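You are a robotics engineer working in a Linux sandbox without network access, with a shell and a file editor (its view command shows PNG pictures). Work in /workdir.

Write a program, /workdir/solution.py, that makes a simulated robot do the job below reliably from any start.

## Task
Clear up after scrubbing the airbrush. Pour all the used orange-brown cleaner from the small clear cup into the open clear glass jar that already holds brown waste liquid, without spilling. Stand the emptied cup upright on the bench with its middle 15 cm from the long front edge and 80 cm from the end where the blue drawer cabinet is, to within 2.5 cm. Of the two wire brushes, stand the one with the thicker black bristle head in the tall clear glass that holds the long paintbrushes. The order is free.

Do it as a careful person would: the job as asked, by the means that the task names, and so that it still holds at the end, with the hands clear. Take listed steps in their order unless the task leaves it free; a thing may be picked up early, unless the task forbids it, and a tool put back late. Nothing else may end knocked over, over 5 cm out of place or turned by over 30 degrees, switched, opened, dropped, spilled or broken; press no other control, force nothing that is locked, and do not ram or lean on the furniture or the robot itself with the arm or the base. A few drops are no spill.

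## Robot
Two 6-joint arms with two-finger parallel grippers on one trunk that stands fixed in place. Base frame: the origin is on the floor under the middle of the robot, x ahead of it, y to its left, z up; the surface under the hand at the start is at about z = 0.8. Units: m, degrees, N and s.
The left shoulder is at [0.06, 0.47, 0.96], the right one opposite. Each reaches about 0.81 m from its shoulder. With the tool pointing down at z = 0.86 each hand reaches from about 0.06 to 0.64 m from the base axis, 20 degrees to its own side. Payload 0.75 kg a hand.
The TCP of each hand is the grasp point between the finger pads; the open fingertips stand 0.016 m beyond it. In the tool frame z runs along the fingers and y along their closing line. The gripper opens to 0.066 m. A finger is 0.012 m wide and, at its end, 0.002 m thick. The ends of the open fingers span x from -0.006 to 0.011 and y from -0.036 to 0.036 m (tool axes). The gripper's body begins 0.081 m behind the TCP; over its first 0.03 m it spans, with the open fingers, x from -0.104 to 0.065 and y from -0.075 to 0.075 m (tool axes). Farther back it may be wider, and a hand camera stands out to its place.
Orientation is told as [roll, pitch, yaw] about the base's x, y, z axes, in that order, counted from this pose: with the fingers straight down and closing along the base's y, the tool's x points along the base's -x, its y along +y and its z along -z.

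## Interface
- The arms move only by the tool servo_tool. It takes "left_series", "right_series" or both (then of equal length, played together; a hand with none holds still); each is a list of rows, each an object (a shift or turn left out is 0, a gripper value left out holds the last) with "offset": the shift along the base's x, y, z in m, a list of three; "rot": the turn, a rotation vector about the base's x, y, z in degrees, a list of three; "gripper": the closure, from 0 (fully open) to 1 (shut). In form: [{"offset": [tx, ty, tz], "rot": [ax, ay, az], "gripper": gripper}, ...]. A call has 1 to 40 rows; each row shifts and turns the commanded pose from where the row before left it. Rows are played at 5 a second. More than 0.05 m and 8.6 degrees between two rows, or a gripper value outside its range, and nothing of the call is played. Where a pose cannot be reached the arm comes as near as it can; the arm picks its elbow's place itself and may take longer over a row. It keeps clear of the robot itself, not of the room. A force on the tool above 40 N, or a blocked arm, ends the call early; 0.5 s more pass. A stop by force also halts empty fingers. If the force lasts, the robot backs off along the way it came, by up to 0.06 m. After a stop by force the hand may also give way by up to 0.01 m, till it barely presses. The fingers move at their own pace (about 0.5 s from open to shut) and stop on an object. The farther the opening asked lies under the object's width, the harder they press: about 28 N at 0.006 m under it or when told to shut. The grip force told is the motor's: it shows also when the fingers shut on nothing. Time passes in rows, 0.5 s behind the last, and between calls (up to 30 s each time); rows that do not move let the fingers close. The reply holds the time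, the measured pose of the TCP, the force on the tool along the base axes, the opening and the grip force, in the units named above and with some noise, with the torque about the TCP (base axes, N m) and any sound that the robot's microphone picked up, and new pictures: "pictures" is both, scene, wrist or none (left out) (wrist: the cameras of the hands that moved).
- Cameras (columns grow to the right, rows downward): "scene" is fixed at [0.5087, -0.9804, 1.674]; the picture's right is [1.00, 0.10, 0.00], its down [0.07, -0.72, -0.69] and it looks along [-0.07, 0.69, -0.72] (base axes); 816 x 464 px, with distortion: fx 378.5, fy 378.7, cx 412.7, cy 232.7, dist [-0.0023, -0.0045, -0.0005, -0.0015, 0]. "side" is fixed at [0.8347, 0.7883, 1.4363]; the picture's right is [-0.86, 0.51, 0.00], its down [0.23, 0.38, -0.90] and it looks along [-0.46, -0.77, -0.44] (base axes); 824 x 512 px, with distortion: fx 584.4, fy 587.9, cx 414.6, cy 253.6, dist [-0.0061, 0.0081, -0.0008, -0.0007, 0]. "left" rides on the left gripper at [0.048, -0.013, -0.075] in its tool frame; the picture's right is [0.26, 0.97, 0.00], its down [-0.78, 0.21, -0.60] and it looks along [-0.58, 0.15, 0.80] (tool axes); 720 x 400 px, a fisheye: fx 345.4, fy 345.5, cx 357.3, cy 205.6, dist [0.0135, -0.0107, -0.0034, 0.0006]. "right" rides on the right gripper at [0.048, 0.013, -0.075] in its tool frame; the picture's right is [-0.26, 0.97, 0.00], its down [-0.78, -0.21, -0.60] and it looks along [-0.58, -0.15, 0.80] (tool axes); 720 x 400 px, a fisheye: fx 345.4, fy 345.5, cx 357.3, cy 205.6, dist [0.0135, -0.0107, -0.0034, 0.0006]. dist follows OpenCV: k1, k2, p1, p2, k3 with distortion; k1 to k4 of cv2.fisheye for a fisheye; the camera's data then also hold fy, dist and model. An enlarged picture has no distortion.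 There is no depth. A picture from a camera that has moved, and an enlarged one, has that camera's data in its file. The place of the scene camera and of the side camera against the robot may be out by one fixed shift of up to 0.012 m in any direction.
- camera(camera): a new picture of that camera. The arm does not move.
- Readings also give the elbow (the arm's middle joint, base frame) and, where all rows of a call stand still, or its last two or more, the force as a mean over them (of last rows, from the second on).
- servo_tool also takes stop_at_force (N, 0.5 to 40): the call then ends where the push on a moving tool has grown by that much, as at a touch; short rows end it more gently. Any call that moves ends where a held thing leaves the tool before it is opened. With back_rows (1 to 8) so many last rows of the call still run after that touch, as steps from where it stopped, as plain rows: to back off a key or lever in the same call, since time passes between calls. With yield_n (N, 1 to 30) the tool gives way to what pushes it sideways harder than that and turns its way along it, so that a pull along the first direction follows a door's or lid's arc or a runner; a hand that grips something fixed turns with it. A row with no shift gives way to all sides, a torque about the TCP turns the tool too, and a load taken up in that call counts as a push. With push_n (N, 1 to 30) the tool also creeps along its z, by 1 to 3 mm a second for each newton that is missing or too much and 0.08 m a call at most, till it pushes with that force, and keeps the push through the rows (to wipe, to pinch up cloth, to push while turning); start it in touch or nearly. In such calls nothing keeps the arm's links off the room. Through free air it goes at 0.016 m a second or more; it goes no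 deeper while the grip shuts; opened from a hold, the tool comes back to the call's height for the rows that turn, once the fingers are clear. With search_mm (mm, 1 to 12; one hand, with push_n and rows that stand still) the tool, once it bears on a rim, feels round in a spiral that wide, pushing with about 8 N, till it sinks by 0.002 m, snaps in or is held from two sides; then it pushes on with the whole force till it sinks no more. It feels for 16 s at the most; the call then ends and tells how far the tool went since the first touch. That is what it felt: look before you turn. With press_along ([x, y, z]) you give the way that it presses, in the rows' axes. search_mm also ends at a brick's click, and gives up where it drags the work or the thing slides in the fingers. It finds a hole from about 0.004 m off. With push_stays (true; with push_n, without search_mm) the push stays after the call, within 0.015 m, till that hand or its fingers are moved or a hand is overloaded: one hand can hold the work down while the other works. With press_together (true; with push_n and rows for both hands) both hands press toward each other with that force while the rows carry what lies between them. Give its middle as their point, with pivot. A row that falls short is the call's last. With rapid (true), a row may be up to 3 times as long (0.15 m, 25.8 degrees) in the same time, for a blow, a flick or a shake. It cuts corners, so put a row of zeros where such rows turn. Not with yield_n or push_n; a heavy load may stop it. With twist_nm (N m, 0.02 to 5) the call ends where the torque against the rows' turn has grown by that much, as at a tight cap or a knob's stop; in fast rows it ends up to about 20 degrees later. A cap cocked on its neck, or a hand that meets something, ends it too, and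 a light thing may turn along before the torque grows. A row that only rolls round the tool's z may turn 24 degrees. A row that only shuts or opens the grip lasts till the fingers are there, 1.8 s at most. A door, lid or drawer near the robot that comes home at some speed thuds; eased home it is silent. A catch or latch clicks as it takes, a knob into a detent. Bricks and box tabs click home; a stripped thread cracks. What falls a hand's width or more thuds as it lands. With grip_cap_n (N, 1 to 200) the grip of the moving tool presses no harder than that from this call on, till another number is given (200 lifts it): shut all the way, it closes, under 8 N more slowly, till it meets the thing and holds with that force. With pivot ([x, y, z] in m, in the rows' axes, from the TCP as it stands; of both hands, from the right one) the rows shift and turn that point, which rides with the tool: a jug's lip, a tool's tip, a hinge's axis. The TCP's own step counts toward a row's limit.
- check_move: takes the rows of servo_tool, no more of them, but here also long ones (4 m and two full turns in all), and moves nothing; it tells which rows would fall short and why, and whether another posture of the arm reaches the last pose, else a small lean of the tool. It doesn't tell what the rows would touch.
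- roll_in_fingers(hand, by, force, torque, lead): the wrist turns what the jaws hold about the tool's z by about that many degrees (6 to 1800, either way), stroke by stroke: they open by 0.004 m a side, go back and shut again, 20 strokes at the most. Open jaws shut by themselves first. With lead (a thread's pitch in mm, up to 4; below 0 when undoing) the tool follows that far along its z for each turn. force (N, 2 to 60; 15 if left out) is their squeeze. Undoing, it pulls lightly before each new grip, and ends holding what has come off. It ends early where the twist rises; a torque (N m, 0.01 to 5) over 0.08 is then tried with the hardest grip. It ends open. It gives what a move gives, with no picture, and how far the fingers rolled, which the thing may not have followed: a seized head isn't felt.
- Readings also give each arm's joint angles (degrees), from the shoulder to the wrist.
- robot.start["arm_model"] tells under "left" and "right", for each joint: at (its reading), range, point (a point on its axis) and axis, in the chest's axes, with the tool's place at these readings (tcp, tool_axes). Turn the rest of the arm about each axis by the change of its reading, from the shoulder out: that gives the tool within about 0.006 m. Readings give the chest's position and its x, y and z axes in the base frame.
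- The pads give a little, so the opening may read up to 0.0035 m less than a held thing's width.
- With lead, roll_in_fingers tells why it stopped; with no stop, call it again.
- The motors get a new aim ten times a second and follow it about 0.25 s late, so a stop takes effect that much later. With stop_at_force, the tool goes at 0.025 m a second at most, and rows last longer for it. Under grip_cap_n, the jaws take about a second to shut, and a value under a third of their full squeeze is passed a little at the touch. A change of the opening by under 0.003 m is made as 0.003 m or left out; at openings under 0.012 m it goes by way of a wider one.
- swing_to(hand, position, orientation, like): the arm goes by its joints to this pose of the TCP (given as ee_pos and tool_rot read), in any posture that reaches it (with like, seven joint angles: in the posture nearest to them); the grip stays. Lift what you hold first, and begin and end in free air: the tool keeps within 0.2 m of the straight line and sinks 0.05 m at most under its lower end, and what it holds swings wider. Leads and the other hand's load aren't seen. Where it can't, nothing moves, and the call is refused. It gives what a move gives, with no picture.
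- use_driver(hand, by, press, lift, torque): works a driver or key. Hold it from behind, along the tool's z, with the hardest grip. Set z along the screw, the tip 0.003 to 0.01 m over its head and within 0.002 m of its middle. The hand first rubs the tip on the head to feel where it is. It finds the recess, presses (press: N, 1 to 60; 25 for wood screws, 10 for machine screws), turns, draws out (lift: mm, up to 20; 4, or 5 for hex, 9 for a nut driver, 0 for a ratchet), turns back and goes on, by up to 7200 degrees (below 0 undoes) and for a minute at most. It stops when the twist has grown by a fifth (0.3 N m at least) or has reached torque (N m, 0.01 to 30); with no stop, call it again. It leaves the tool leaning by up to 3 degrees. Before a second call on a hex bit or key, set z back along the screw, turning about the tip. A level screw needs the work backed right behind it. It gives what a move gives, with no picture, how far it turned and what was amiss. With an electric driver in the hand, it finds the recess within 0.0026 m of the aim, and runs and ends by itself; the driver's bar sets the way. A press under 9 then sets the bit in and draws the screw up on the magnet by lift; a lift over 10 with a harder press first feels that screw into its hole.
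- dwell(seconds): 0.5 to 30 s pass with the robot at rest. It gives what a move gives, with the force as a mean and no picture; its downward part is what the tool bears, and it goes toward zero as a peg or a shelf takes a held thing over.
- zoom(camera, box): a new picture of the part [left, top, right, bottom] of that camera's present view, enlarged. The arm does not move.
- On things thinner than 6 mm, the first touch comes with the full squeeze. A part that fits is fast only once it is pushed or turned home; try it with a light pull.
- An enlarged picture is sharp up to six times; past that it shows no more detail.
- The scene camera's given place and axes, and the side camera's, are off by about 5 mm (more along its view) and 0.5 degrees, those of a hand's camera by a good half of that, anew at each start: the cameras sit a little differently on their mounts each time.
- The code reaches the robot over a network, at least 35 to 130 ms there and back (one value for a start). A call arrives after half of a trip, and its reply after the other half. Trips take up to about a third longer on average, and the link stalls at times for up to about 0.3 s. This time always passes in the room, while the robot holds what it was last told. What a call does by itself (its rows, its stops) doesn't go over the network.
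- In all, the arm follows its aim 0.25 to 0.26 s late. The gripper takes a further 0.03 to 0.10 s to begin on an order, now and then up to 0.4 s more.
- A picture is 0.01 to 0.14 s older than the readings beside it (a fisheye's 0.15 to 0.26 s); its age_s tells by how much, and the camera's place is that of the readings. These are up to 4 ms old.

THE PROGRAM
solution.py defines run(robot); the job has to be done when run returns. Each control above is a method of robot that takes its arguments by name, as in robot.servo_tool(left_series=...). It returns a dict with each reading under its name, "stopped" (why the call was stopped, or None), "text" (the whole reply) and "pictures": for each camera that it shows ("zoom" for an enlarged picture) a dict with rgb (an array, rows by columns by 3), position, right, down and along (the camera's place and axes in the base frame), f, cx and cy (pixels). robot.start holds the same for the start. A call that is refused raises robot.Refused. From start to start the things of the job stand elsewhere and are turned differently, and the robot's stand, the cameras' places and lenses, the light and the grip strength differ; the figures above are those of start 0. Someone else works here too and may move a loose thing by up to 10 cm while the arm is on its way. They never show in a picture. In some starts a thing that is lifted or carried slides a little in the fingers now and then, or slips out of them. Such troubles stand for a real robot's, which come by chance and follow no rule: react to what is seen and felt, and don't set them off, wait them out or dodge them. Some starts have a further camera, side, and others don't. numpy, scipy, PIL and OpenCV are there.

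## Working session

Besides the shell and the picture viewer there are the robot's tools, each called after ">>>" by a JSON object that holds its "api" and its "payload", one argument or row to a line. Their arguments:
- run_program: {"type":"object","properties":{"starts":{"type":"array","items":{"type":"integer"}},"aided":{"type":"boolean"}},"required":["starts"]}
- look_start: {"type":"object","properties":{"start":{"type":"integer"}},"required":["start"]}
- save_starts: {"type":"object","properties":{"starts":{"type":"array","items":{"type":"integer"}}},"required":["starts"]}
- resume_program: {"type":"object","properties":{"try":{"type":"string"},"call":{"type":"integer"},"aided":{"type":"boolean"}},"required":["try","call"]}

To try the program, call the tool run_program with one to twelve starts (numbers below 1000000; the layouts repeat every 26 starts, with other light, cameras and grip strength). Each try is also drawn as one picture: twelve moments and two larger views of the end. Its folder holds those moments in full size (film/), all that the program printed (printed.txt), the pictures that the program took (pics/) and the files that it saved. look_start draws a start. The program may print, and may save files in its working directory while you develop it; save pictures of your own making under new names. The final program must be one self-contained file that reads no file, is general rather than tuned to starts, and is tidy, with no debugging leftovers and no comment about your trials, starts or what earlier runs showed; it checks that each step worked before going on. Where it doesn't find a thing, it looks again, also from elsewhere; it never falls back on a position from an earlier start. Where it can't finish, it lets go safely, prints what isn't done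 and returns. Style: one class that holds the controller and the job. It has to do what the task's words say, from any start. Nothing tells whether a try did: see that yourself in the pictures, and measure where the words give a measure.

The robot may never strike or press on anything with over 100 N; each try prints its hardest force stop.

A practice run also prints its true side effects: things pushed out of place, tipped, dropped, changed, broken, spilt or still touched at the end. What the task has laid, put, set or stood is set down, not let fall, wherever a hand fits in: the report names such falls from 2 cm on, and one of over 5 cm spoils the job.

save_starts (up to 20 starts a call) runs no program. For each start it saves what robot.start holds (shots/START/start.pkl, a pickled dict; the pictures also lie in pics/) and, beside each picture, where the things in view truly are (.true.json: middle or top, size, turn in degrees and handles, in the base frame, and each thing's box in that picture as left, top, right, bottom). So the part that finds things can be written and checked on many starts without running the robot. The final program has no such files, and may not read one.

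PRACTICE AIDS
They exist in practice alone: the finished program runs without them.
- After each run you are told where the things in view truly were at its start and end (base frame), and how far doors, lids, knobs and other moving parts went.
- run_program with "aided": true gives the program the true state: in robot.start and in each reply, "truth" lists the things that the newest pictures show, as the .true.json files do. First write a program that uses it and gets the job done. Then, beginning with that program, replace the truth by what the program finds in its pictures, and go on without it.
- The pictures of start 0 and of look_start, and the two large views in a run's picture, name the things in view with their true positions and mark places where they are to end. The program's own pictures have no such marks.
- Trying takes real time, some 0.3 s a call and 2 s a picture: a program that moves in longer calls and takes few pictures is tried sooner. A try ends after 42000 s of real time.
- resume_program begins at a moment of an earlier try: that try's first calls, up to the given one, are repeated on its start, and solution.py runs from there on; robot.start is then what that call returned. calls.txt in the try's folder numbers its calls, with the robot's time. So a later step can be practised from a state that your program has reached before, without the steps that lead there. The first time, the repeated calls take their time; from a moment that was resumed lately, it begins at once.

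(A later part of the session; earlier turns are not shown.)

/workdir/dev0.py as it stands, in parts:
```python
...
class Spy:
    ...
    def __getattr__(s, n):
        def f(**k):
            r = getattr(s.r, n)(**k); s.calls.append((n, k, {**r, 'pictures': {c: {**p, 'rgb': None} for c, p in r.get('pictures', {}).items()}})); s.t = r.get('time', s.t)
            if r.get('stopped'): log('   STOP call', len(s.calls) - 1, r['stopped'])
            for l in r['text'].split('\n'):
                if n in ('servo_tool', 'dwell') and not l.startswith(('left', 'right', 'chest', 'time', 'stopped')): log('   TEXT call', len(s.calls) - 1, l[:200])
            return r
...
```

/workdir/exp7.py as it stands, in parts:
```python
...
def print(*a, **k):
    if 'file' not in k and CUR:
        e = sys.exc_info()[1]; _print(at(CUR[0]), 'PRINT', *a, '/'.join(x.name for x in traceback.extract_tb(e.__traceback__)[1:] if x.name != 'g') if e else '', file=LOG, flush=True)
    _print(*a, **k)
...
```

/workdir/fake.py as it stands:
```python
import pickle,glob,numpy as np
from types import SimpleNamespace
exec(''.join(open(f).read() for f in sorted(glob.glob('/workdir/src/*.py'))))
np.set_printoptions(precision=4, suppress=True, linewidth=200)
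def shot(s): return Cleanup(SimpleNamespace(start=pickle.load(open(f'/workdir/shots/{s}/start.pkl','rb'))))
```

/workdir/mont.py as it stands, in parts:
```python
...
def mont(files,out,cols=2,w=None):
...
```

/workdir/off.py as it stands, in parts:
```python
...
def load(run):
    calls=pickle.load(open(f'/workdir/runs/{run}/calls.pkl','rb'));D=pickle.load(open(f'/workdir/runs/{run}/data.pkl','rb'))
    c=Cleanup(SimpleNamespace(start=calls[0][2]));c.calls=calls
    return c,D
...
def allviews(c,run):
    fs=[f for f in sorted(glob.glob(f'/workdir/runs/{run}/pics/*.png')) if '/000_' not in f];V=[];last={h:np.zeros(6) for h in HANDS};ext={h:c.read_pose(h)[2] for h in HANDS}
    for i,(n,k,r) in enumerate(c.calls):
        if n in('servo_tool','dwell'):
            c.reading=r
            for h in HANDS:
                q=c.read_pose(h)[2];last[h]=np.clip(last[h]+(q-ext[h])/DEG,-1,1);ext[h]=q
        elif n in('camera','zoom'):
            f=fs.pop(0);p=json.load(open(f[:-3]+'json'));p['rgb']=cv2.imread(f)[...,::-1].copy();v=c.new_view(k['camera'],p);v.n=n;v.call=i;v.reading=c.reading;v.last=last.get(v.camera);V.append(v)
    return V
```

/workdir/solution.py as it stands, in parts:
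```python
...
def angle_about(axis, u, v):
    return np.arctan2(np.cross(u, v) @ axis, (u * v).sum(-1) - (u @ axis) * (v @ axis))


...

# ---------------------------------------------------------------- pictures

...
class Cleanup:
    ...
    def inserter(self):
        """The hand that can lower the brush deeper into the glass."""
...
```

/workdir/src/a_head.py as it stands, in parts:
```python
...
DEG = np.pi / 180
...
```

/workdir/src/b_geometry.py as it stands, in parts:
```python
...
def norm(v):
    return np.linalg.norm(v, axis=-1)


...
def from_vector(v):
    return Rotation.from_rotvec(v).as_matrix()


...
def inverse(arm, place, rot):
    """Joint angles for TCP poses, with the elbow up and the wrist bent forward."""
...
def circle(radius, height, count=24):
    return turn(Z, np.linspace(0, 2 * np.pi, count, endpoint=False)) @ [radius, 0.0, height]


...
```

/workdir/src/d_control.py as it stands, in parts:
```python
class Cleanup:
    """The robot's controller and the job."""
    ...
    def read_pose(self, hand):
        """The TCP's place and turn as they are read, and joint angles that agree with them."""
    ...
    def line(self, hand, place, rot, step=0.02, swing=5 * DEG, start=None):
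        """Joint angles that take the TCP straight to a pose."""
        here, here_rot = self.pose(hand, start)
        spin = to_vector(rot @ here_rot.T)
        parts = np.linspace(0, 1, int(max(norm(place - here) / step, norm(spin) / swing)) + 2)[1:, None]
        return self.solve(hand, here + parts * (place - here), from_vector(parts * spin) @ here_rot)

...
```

```bash
cd /workdir && sed -i "s/'chest', 'time', 'stopped'))/'chest', 'time', 'stop'))/" dev0.py && cat > fr.py <<'E'
import pickle,sys,numpy as np
C=pickle.load(open(f'runs/{sys.argv[1]}/calls.pkl','rb'))
for i in range(int(sys.argv[2]),int(sys.argv[3])+1):
    n,k,r=C[i]
    if n=='servo_tool':
        h=[x for x in k if x.endswith('series')][0][:-7];rows=k[h+'_series']
        print(i,h[0],len(rows),r['time'],r[h+'_ee_pos'],np.round(r[h+'_joint angles']).astype(int),'F',r[h+'_wrist_force'],r[h+'_width'],r[h+'_finger_force'],(np.sum([x.get('offset',[0,0,0]) for x in rows],0)*1e3).round(1),'STOP' if r['stopped'] else '')
E
python3 fr.py 009_start1 73 117; echo; python3 fr.py 009_start5 85 100; python3 - <<'E'
import pickle,glob,numpy as np
for f in sorted(glob.glob('/workdir/runs/00[89]_*/calls.pkl')):
    C=pickle.load(open(f,'rb'));o=[]
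    for i,(n,k,r) in enumerate(C):
        if n=='servo_tool':
            h=[x for x in k if x.endswith('series')][0][:-7];o.append((round(np.linalg.norm(r[h+'_wrist_force'])),i,h[0],np.round(r[h+'_joint angles']).astype(int).tolist()))
    print(f[14:25],sorted(o)[::-1][:3])
E
```

```text
73 r 8 156.7 [0.2959, -0.4712, 1.1347] [-16 -16   0  96  21 112 -69] F [-0.7, 1.4, -2.4] 0.04 0.0 [0. 0. 0.] 
74 r 10 159.3 [0.4337, -0.3806, 1.0841] [  8  10   0  74  11 103 -88] F [-17.2, -2.9, -7.5] 0.04 0.0 [141.1  91.7 -49.9] 
75 r 10 161.9 [0.4939, -0.1896, 0.9876] [  32   35    0   53    1   93 -106] F [-21.0, -13.9, -5.3] 0.04 0.1 [ 59.7 192.7 -94.3] 
76 r 10 164.5 [0.4317, 0.0029, 0.8757] [  54   57    0   33   -8   85 -122] F [-20.5, -27.6, -2.4] 0.04 0.0 [ -63.2  192.5 -110.3] 
79 r 3 167.4 [0.4293, 0.0026, 0.8775] [  55   57    0   33   -8   86 -122] F [-0.3, -1.3, -3.9] 0.04 0.1 [-1.8  0.5 17.5] 
80 r 3 168.8 [0.4291, 0.003, 0.8777] [  55   56    0   34   -8   85 -121] F [-7.8, -12.3, -2.1] 0.04 0.0 [ 0.9  1.3 12.5] STOP
81 l 2 171.4 [0.2964, 0.477, 1.1263] [-14 -15   0  95  15 112 -69] F [-0.9, 0.2, 4.5] 0.066 0.0 [ 5.6 -0.1 -5.8] 
84 r 8 175.2 [0.4275, 0.0005, 0.8696] [  55   56    0   35   -8   84 -121] F [9.0, 13.3, 0.5] 0.04 0.0 [0. 0. 0.] 
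85 r 3 176.4 [0.4296, 0.0024, 0.8759] [  54   56    0   34   -8   84 -121] F [-1.6, -1.5, -8.0] 0.04 0.0 [ 4.2  2.5 21.9] 
88 r 3 179.9 [0.4303, 0.0046, 0.894] [  55   55    0   33   -8   86 -121] F [2.4, 2.6, 1.7] 0.04 0.2 [-0.8  2.2 13.8] STOP
89 l 2 182.5 [0.2957, 0.4767, 1.1261] [-14 -15   0  96  15 112 -68] F [6.3, 2.6, -0.9] 0.066 0.1 [-3.2 -0.9  4.4] 
92 r 8 186.3 [0.4281, 0.0014, 0.8812] [  55   55    0   36   -8   84 -121] F [14.5, 19.4, 0.2] 0.04 0.0 [0. 0. 0.] 
93 r 2 187.4 [0.4304, 0.0036, 0.8901] [  55   55    0   34   -8   85 -121] F [-5.4, -7.4, -4.5] 0.04 0.0 [2.2 2.4 6.3] 
96 r 2 190.1 [0.4308, 0.0033, 0.8903] [  54   55    0   34   -8   85 -121] F [-13.0, -16.8, -2.3] 0.04 0.0 [  0.3  -2.2 -13.6] 
100 r 8 192.7 [0.4397, 0.0007, 0.8447] [  54   57    0   39   -8   78 -120] F [2.3, 4.8, 6.2] 0.04 0.1 [  8.   -3.4 -52.8] 
101 r 2 193.8 [0.4379, -0.0009, 0.8364] [  54   58    0   38   -8   78 -120] F [-19.3, -28.5, -0.6] 0.04 0.1 [-2.1  2.2 -3.9] 
102 r 2 194.7 [0.4379, 0.0035, 0.8403] [  54   58    0   38   -8   78 -120] F [-3.1, -5.4, -0.9] 0.04 0.1 [ 1.8  5.9 14.2] 
106 r 8 197.5 [0.4384, 0.0044, 0.8421] [  54   58    0   37   -8   78 -120] F [-11.7, -15.9, -2.2] 0.0179 0.2 [0. 0. 0.] 
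107 r 4 199.1 [0.4385, 0.0013, 0.826] [  54   59    0   39   -8   77 -120] F [-8.8, -10.3, 2.5] 0.0179 0.1 [  0.5  -7.1 -26.5] 
108 r 3 200.3 [0.4395, 0.001, 0.8285] [  54   59    0   38   -8   77 -120] F [-9.6, -10.6, -2.4] 0.0179 0.0 [ 3.8  2.8 18.9] 
109 r 2 201.3 [0.4408, 0.0025, 0.8326] [  54   59    0   38   -8   78 -121] F [9.4, 12.8, 0.1] 0.0179 0.0 [-0.8  1.   3. ] 
110 r 2 202.2 [0.4392, 0.0009, 0.8257] [  54   59    0   39   -8   77 -121] F [19.0, 25.4, -1.4] 0.0179 0.0 [-2.2  0.7 -1.7] 
111 r 3 203.4 [0.4394, 0.0015, 0.8286] [  54   59    0   38   -8   77 -120] F [-6.4, -10.4, -5.7] 0.0179 0.2 [0.6 1.2 5.2] 
112 r 2 204.4 [0.44, 0.0024, 0.8292] [  54   59    0   38   -8   77 -120] F [-1.1, -0.7, -4.8] 0.0179 0.0 [1.3 1.5 2.5] 
113 r 8 206.6 [0.4385, 0.0018, 0.8174] [  54   59    0   41   -8   74 -120] F [15.0, 21.3, 10.2] 0.0184 1.7 [ -3.8  -5.9 -38.1] 
114 r 8 209.7 [0.4389, 0.0012, 0.8173] [  54   59    0   41   -8   74 -120] F [4.6, 9.0, 9.2] 0.0078 14.1 [0. 0. 0.] 
115 r 7 211.7 [0.4377, 0.0011, 0.8516] [  54   58    0   35   -8   82 -121] F [-1.9, -3.2, -9.1] 0.0078 13.5 [ 0.9  3.9 66.6] 
116 r 13 214.0 [0.4382, 0.0006, 0.8548] [  54   58    0   35   -8   82 -118] F [-7.4, -11.0, -1.5] 0.0078 13.6 [-2.5 -6.5  0.6] STOP
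117 l 2 215.0 [0.2982, 0.4777, 1.1258] [-11 -14   0  94  12 113 -70] F [-10.1, -0.7, -10.0] 0.066 0.2 [ 5.1  1.2 -2.4] 

85 l 8 173.9 [0.4402, 0.0022, 0.8488] [  53   58    0   37   -7   80 -129] F [2.7, -4.3, 4.7] 0.04 0.0 [  5.   -0.2 -71.3] 
86 l 3 175.1 [0.4418, 0.0063, 0.8361] [  53   59    0   36   -8   81 -130] F [-15.2, 19.9, -0.1] 0.04 0.2 [ 2.8  2.2 -8.7] 
87 l 2 176.1 [0.443, 0.004, 0.8399] [  53   60    0   35   -8   81 -130] F [-19.6, 27.0, -0.9] 0.04 0.1 [-1.8 -4.5  3.7] 
91 l 8 179.0 [0.442, 0.0033, 0.8396] [  53   60    0   35   -7   81 -130] F [-13.8, 17.8, 0.5] 0.018 0.1 [0. 0. 0.] 
92 l 4 180.4 [0.4452, 0.0049, 0.8289] [  53   60    0   35   -8   80 -129] F [-10.7, 14.2, 1.7] 0.018 0.2 [  4.7   4.  -12.7] 
93 l 2 181.4 [0.4458, 0.0045, 0.8326] [  53   61    0   34   -8   81 -129] F [-16.9, 24.0, -0.8] 0.018 0.0 [-2.3 -3.8  9.3] 
94 l 2 182.4 [0.445, 0.0023, 0.8305] [  53   60    0   35   -8   80 -129] F [9.5, -11.4, -0.3] 0.018 0.0 [-0.7 -2.   5.9] 
95 l 2 183.4 [0.4436, 0.0042, 0.829] [  53   60    0   35   -8   80 -129] F [15.1, -18.6, 0.4] 0.018 0.0 [ 0.4  4.  -0.5] 
96 l 2 184.3 [0.4416, 0.0058, 0.8207] [  53   60    0   37   -7   79 -129] F [20.8, -28.7, -2.4] 0.018 0.1 [ 1.1 -1.2  1.3] 
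97 l 4 185.7 [0.4419, 0.007, 0.8214] [  53   60    0   37   -7   79 -129] F [1.9, -4.4, -7.3] 0.018 0.0 [ 2.5 -0.7  5.6] 
98 l 5 187.3 [0.4457, 0.003, 0.8251] [  53   60    0   36   -8   78 -129] F [-19.0, 25.5, 0.8] 0.018 0.1 [ -1.5  -2.5 -24.3] 
99 l 8 190.1 [0.447, 0.001, 0.8241] [  53   60    0   37   -8   78 -129] F [15.3, -20.6, 6.8] 0.0 25.1 [0. 0. 0.] 
100 l 8 193.3 [0.4467, 0.0003, 0.8247] [  53   60    0   37   -8   77 -129] F [5.4, -6.6, 1.7] 0.012 0.0 [0. 0. 0.] 
008_start2/ [(40, 122, 'l', [39, 58, 0, 33, 25, 88, 52]), (34, 29, 'l', [39, 26, 0, 43, 4, 120, 20]), (33, 198, 'l', [73, 33, 0, 48, -34, 110, -57])]
008_start20 [(35, 163, 'l', [29, 36, 0, 46, 46, 96, 97]), (34, 154, 'l', [29, 37, 0, 45, 46, 97, 98]), (32, 152, 'l', [44, 32, 0, 46, 32, 81, 54])]
008_start3/ [(36, 178, 'l', [27, 29, 0, 35, -9, 112, -107]), (36, 90, 'l', [52, 59, 0, 38, -4, 79, -125]), (34, 196, 'r', [32, 53, 0, 54, -5, 31, 3])]
008_start6/ [(35, 154, 'r', [46, 41, 0, 38, 27, 60, 129]), (34, 171, 'r', [45, 49, 0, 43, 31, 51, 137]), (33, 206, 'r', [29, 56, 0, 48, 4, 35, -3])]
009_start1/ [(40, 138, 'r', [51, 57, 0, 40, -7, 74, -100]), (36, 139, 'r', [48, 53, 0, 45, -7, 66, -81]), (34, 101, 'r', [54, 58, 0, 38, -8, 78, -120])]
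009_start10 [(35, 213, 'l', [27, 47, 0, 40, 25, 116, 54]), (34, 203, 'l', [20, 36, 0, 46, 30, 117, 67]), (33, 219, 'l', [27, 49, 0, 39, 23, 116, 50])]
009_start16 [(39, 223, 'l', [66, 57, 0, 34, -7, 86, 42]), (33, 514, 'l', [61, 26, 0, 41, -2, 98, 62]), (33, 230, 'l', [66, 59, 0, 35, -7, 82, 43])]
009_start4/ [(35, 79, 'r', [54, 55, 0, 36, 2, 90, -124]), (31, 89, 'r', [54, 54, 0, 46, 2, 80, -123]), (30, 94, 'r', [59, 47, 0, 54, 3, 80, -139])]
009_start5/ [(36, 96, 'l', [53, 60, 0, 37, -7, 79, -129]), (33, 87, 'l', [53, 60, 0, 35, -8, 81, -130]), (32, 107, 'r', [45, 32, 0, 38, -6, 76, -150])]
009_start7/ [(35, 29, 'l', [38, 26, 0, 43, 4, 120, 20]), (34, 79, 'l', [55, 55, 0, 35, -9, 84, -128]), (33, 181, 'r', [32, 53, 0, 54, -5, 32, 5])]
009_start8/ [(33, 29, 'l', [38, 26, 0, 42, 4, 120, 21]), (31, 4, 'r', [34, 24, 0, 48, 3, 114, -25]), (30, 32, 'l', [33, 23, 0, 48, 4, 114, -25])]
009_start9/ [(38, 80, 'l', [54, 55, 0, 36, -6, 84, -128]), (37, 93, 'l', [53, 59, 0, 40, -6, 76, -128]), (35, 193, 'r', [31, 58, 0, 44, -2, 37, -2])]
```

View /workdir/runs/009_start1/film.png

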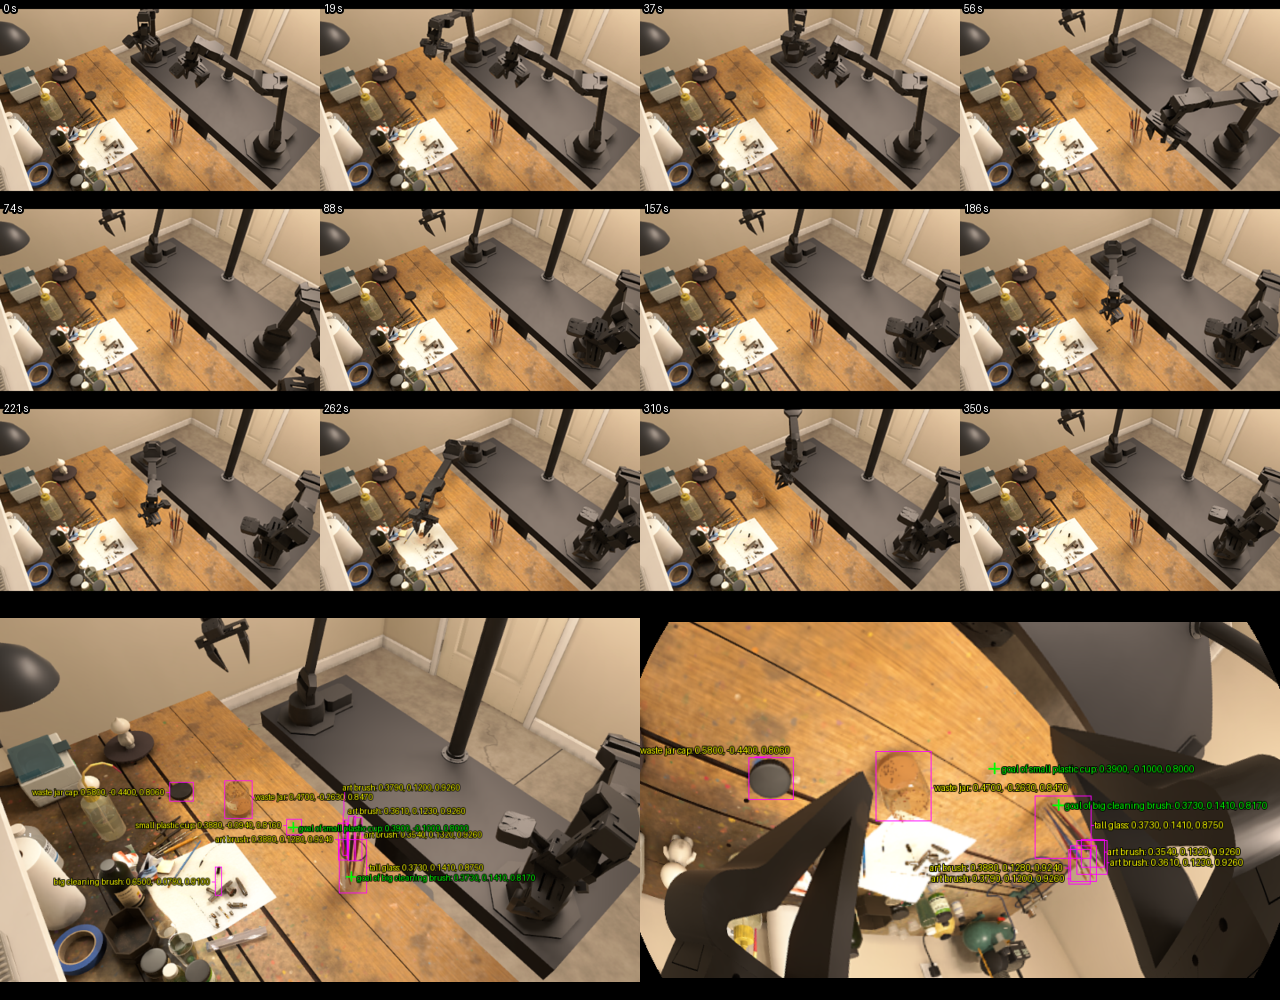

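```bash
cd /workdir && cat > t19.py <<'E'
from fake import *
import sys
def series(run,h):
    C=pickle.load(open(f'runs/{run}/calls.pkl','rb'));c=Cleanup(SimpleNamespace(start=C[0][2]));p,R,q0=c.read_pose(h);out=[];qc0=q0
    for i,(n,k,r) in enumerate(C):
        if n in('servo_tool','dwell'):
            c.reading=r;rows=k.get(h+'_series',[])
            for x in rows: p=p+x.get('offset',[0,0,0]);R=from_vector(np.radians(x.get('rot',[0,0,0])))@R
            pp,RR,q=c.read_pose(h)
            if r['stopped'] and rows: p,R=pp,RR
            qc=inverse(c.arms[h],p,R);out.append(np.r_[i,len(rows),q/DEG,(qc-q)/DEG,(q-q0)/DEG,(qc-qc0)/DEG,r['time']]);q0=q;qc0=qc
    return np.array(out)
if __name__=='__main__':
    from PIL import Image
    ims=[]
    for run,h in (('009_start5','left'),('009_start16','right'),('009_start9','right')):
        o=series(run,h)
        for j in range(6):
            im=np.full((300,300,3),255,np.uint8)
            for g in range(-3,4):cv2.line(im,(0,150-45*g),(300,150-45*g),(200,200,200) if g else (0,0,0))
            for x in o:
                if x[1]: cv2.circle(im,(int(x[0]/o[-1,0]*295),int(150-45*x[8+j])),2,(0,0,255) if x[14+j]>.1 else (255,0,0) if x[14+j]<-.1 else (0,160,0),-1)
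            ims.append(im)
    from mont import mont;mont(ims,'v/a.png',6,300)
    o=series('009_start5','left')
    for x in o:
        if 76<x[0]<101: print(int(x[0]),int(x[1]),x[2:5].round(2),'lag',x[8:14].round(2),'dq',x[14:17].round(2),'dc',x[20:23].round(2))
E
python3 t19.py
```

```text
77 0 [53.19 57.54 32.52] lag [ 0.49 -0.87  1.53 -0.04 -2.13  0.69] dq [0.03 0.02 0.02] dc [0. 0. 0.]
79 4 [53.77 58.06 29.94] lag [ 0.28 -3.58  3.97 -0.05 -3.87  0.77] dq [ 0.59  0.52 -2.58] dc [ 0.38 -2.2  -0.14]
80 3 [53.76 56.84 32.46] lag [-0.01 -4.11  3.32  0.06 -3.4   0.72] dq [-0.01 -1.22  2.52] dc [-0.3  -1.75  1.87]
81 3 [53.54 56.4  31.8 ] lag [ 0.   -4.31  3.25  0.08 -3.86  0.41] dq [-0.22 -0.44 -0.67] dc [-0.21 -0.65 -0.74]
85 8 [53.28 57.31 37.66] lag [-0.31 -0.82  2.34  0.33 -3.1   0.05] dq [-0.26  0.91  5.86] dc [-0.57  4.41  4.95]
86 3 [52.97 59.13 36.46] lag [-0.23 -0.77  1.5   0.15 -2.77  0.07] dq [-0.31  1.82 -1.19] dc [-0.24  1.87 -2.03]
87 2 [53.02 59.49 35.04] lag [ 0.01 -0.94  1.84  0.48 -2.98  0.04] dq [ 0.05  0.36 -1.42] dc [ 0.3   0.2  -1.09]
91 8 [53.   59.42 35.21] lag [ 0.04 -0.87  1.67  0.05 -2.84  0.12] dq [-0.02 -0.07  0.16] dc [0. 0. 0.]
92 4 [52.83 60.39 35.39] lag [-0.15 -0.9   2.13 -0.16 -3.1   0.68] dq [-0.17  0.97  0.18] dc [-0.36  0.94  0.64]
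93 2 [52.81 60.63 34.2 ] lag [ 0.16 -1.99  3.22  0.14 -3.88  0.65] dq [-0.01  0.24 -1.19] dc [ 0.3  -0.84 -0.09]
94 2 [52.99 60.49 34.91] lag [ 0.09 -2.93  3.57  0.29 -3.73  0.25] dq [ 0.18 -0.15  0.71] dc [ 0.11 -1.09  1.06]
95 2 [52.97 60.36 35.41] lag [-0.19 -3.01  3.51  0.38 -3.48  0.04] dq [-0.02 -0.12  0.5 ] dc [-0.3  -0.21  0.44]
96 2 [52.96 60.22 37.26] lag [-0.23 -2.96  1.63  0.3  -2.54  0.16] dq [-0.01 -0.15  1.85] dc [-0.05 -0.09 -0.03]
97 4 [52.87 60.32 36.92] lag [-0.16 -2.67  0.18 -0.04 -1.88  0.32] dq [-0.09  0.1  -0.35] dc [-0.03  0.39 -1.79]
98 5 [52.85 60.18 36.55] lag [ 0.15 -0.41  1.01 -0.09 -2.94  0.64] dq [-0.02 -0.13 -0.37] dc [0.3  2.13 0.45]
99 8 [52.93 60.22 36.73] lag [ 0.07 -0.44  0.83  0.13 -2.04  0.58] dq [0.08 0.04 0.18] dc [0. 0. 0.]
100 8 [52.97 60.03 37.  ] lag [ 0.03 -0.25  0.56  0.09 -1.74  0.53] dq [ 0.05 -0.19  0.27] dc [0. 0. 0.]
```

View /workdir/v/a.png

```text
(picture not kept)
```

```bash
cd /workdir
cat > rp.py <<'E'
# replay a recorded dev run offline with that run's own solution.py (or the present one)
import pickle,glob,cv2,os,numpy as np
class Halt(BaseException): pass
class Replay:
    class Refused(Exception): pass
    def __init__(s,run,upto):
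        s.C=pickle.load(open(f'/workdir/runs/{run}/calls.pkl','rb'));s.start=s.C[0][2];s.i=0;s.upto=upto
        s.fs=[f for f in sorted(glob.glob(f'/workdir/runs/{run}/pics/*.png')) if '/000_' not in f]
    def __getattr__(s,n):
        def f(**k):
            s.i+=1
            if s.i>s.upto or s.i>=len(s.C): raise Halt()
            m,kk,r=s.C[s.i]
            if m!=n: print('diverged at',s.i,m,n);raise Halt()
            if n in('camera','zoom'): r={**r,'pictures':{c:{**p,'rgb':cv2.imread(s.fs.pop(0))[...,::-1].copy()} for c,p in r['pictures'].items()}}
            return r
        return f
def replay(run,upto=10**9,own=True,hook=None):
    G={'__name__':'sol'};os.chdir('/workdir/v');exec(compile(open(f'/workdir/runs/{run}/solution.py' if own else '/workdir/solution.py').read(),'sol','exec'),G)
    if hook: hook(G)
    try: G['run'](Replay(run,upto))
    except Halt: pass
    os.chdir('/workdir');return G['CUR'][0],G
def state(run,upto):
    """the controller's state at a call, as an object of the present source"""
    import fake
    f=f'/workdir/runs/{run}/state{upto}.pkl'
    if not os.path.exists(f):
        c,G=replay(run,upto);d=dict(vars(c));d['robot']=d['grains']=d['links']=None;pickle.dump(d,open(f,'wb'))
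    c=object.__new__(fake.Cleanup);vars(c).update(pickle.load(open(f,'rb')));return c
def pics(run,a,b):
    C=pickle.load(open(f'/workdir/runs/{run}/calls.pkl','rb'));fs=[f for f in sorted(glob.glob(f'/workdir/runs/{run}/pics/*.png')) if '/000_' not in f]
    return [(i,k['camera'],n,f) for (i,n,k),f in zip([(i,n,k) for i,(n,k,r) in enumerate(C) if n in('camera','zoom')],fs) if a<=i<=b]
if __name__=='__main__':
    import sys
    from mont import mont
    P=pics(sys.argv[1],int(sys.argv[2]),int(sys.argv[3]));P=[p for p in P if not sys.argv[4:] or p[1] in sys.argv[4:]];print([p[:3] for p in P]);mont([p[3] for p in P],'v/a.png',4,460)
E
python3 rp.py 009_start8 204 242; python3 fr.py 009_start8 209 226
cat > t20.py <<'E'
from fake import *
from rp import state
c=state('009_start16',93);print(c.places,np.sort(angle_about(Z,X,c.paintbrushes)/DEG).round(),c.inserter())
cv2.imwrite('v/b.png',np.clip(c.bare*2500,0,255).astype(np.uint8))
E
python3 t20.py
```

```text
[(204, 'right', 'camera'), (205, 'right', 'zoom'), (206, 'scene', 'zoom'), (207, 'right', 'zoom'), (208, 'left', 'zoom'), (213, 'scene', 'zoom'), (214, 'right', 'zoom'), (215, 'left', 'zoom'), (224, 'right', 'zoom'), (228, 'right', 'camera'), (229, 'right', 'zoom'), (239, 'right', 'camera'), (240, 'scene', 'zoom'), (241, 'right', 'zoom'), (242, 'left', 'zoom')]
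209 r 6 350.7 [0.4153, -0.2612, 0.9382] [ 47  21   0  94 -37  82 125] F [8.2, 10.2, -0.2] 0.0356 5.0 [ -1.5  -3.1 -25.8] 
210 r 2 351.6 [0.4154, -0.2607, 0.937] [ 47  21   0  94 -37  82 125] F [2.3, 4.4, 3.6] 0.0356 5.2 [ 0.3 -0.3 -8. ] 
211 r 2 352.6 [0.4165, -0.2618, 0.9355] [ 47  21   0  94 -37  81 125] F [2.2, 3.4, 4.9] 0.0356 4.7 [ 1.  -0.8 -1.6] 
212 r 9 355.0 [0.4158, -0.2615, 0.9363] [ 39  16   0  95 -19  74 112] F [12.7, 12.9, -1.7] 0.0356 4.7 [ 0.7  0.7 14.6] 
216 r 15 358.9 [0.4179, -0.2644, 0.9365] [29 14  0 95  3 71 95] F [16.0, 9.2, -1.0] 0.0356 4.5 [ 2.7 -2.5  1.2] 
217 r 15 362.4 [0.4235, -0.2694, 0.9389] [18 16  0 95 24 75 78] F [-12.0, -2.9, -1.3] 0.0356 5.4 [  5.2  -4.4 -10.4] 
218 r 15 366.0 [0.4282, -0.276, 0.9333] [ 9 23  0 94 42 83 64] F [-15.3, -1.3, 0.7] 0.0356 4.4 [ 5.5 -7.3 -5. ] 
219 r 14 369.3 [0.4362, -0.2879, 0.9317] [  1  39   0  90  65 104  52] F [-14.3, 0.1, 4.0] 0.0356 4.7 [  8.9 -12.6  -1.5] 
221 r 17 376.8 [0.423, -0.2687, 0.934] [21 17  0 94 18 74 81] F [14.9, 5.0, -1.7] 0.0356 5.4 [-15.3  20.7  14.2] 
222 r 17 380.8 [0.4152, -0.261, 0.9393] [ 48  20   0  95 -38  81 124] F [-8.4, -12.3, -1.1] 0.0356 4.9 [-6.   8.3 -6.8] 
223 r 3 382.0 [0.4165, -0.2604, 0.9509] [ 48  20   0  93 -38  83 123] F [3.3, 3.2, -8.0] 0.0356 4.7 [ 0.   0.4 25.9] 
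225 r 19 386.7 [0.342, -0.1578, 0.8831] [ 64  13   0 120 -58  43 114] F [-4.0, -5.0, 4.9] 0.0356 4.9 [-73.  104.3 -84.7] 
226 r 6 388.4 [0.3432, -0.1586, 0.8435] [ 64  19   0 121 -66  41 124] F [0.5, 0.8, 5.2] 0.0356 5.3 [ -1.9  -2.8 -40.6] 
{'jar': array([ 0.3551, -0.2444,  0.8   ]), 'glass': array([0.3985, 0.0692, 0.8   ]), 'cup': array([ 0.6214, -0.1095,  0.8   ])} [-90. -84. -78. -72. -54. -48. -42. -36. -30. -24. -18. -12.  -6.   0.   6.  12.  18.  24.  30.  36.  42.  48.] left
```

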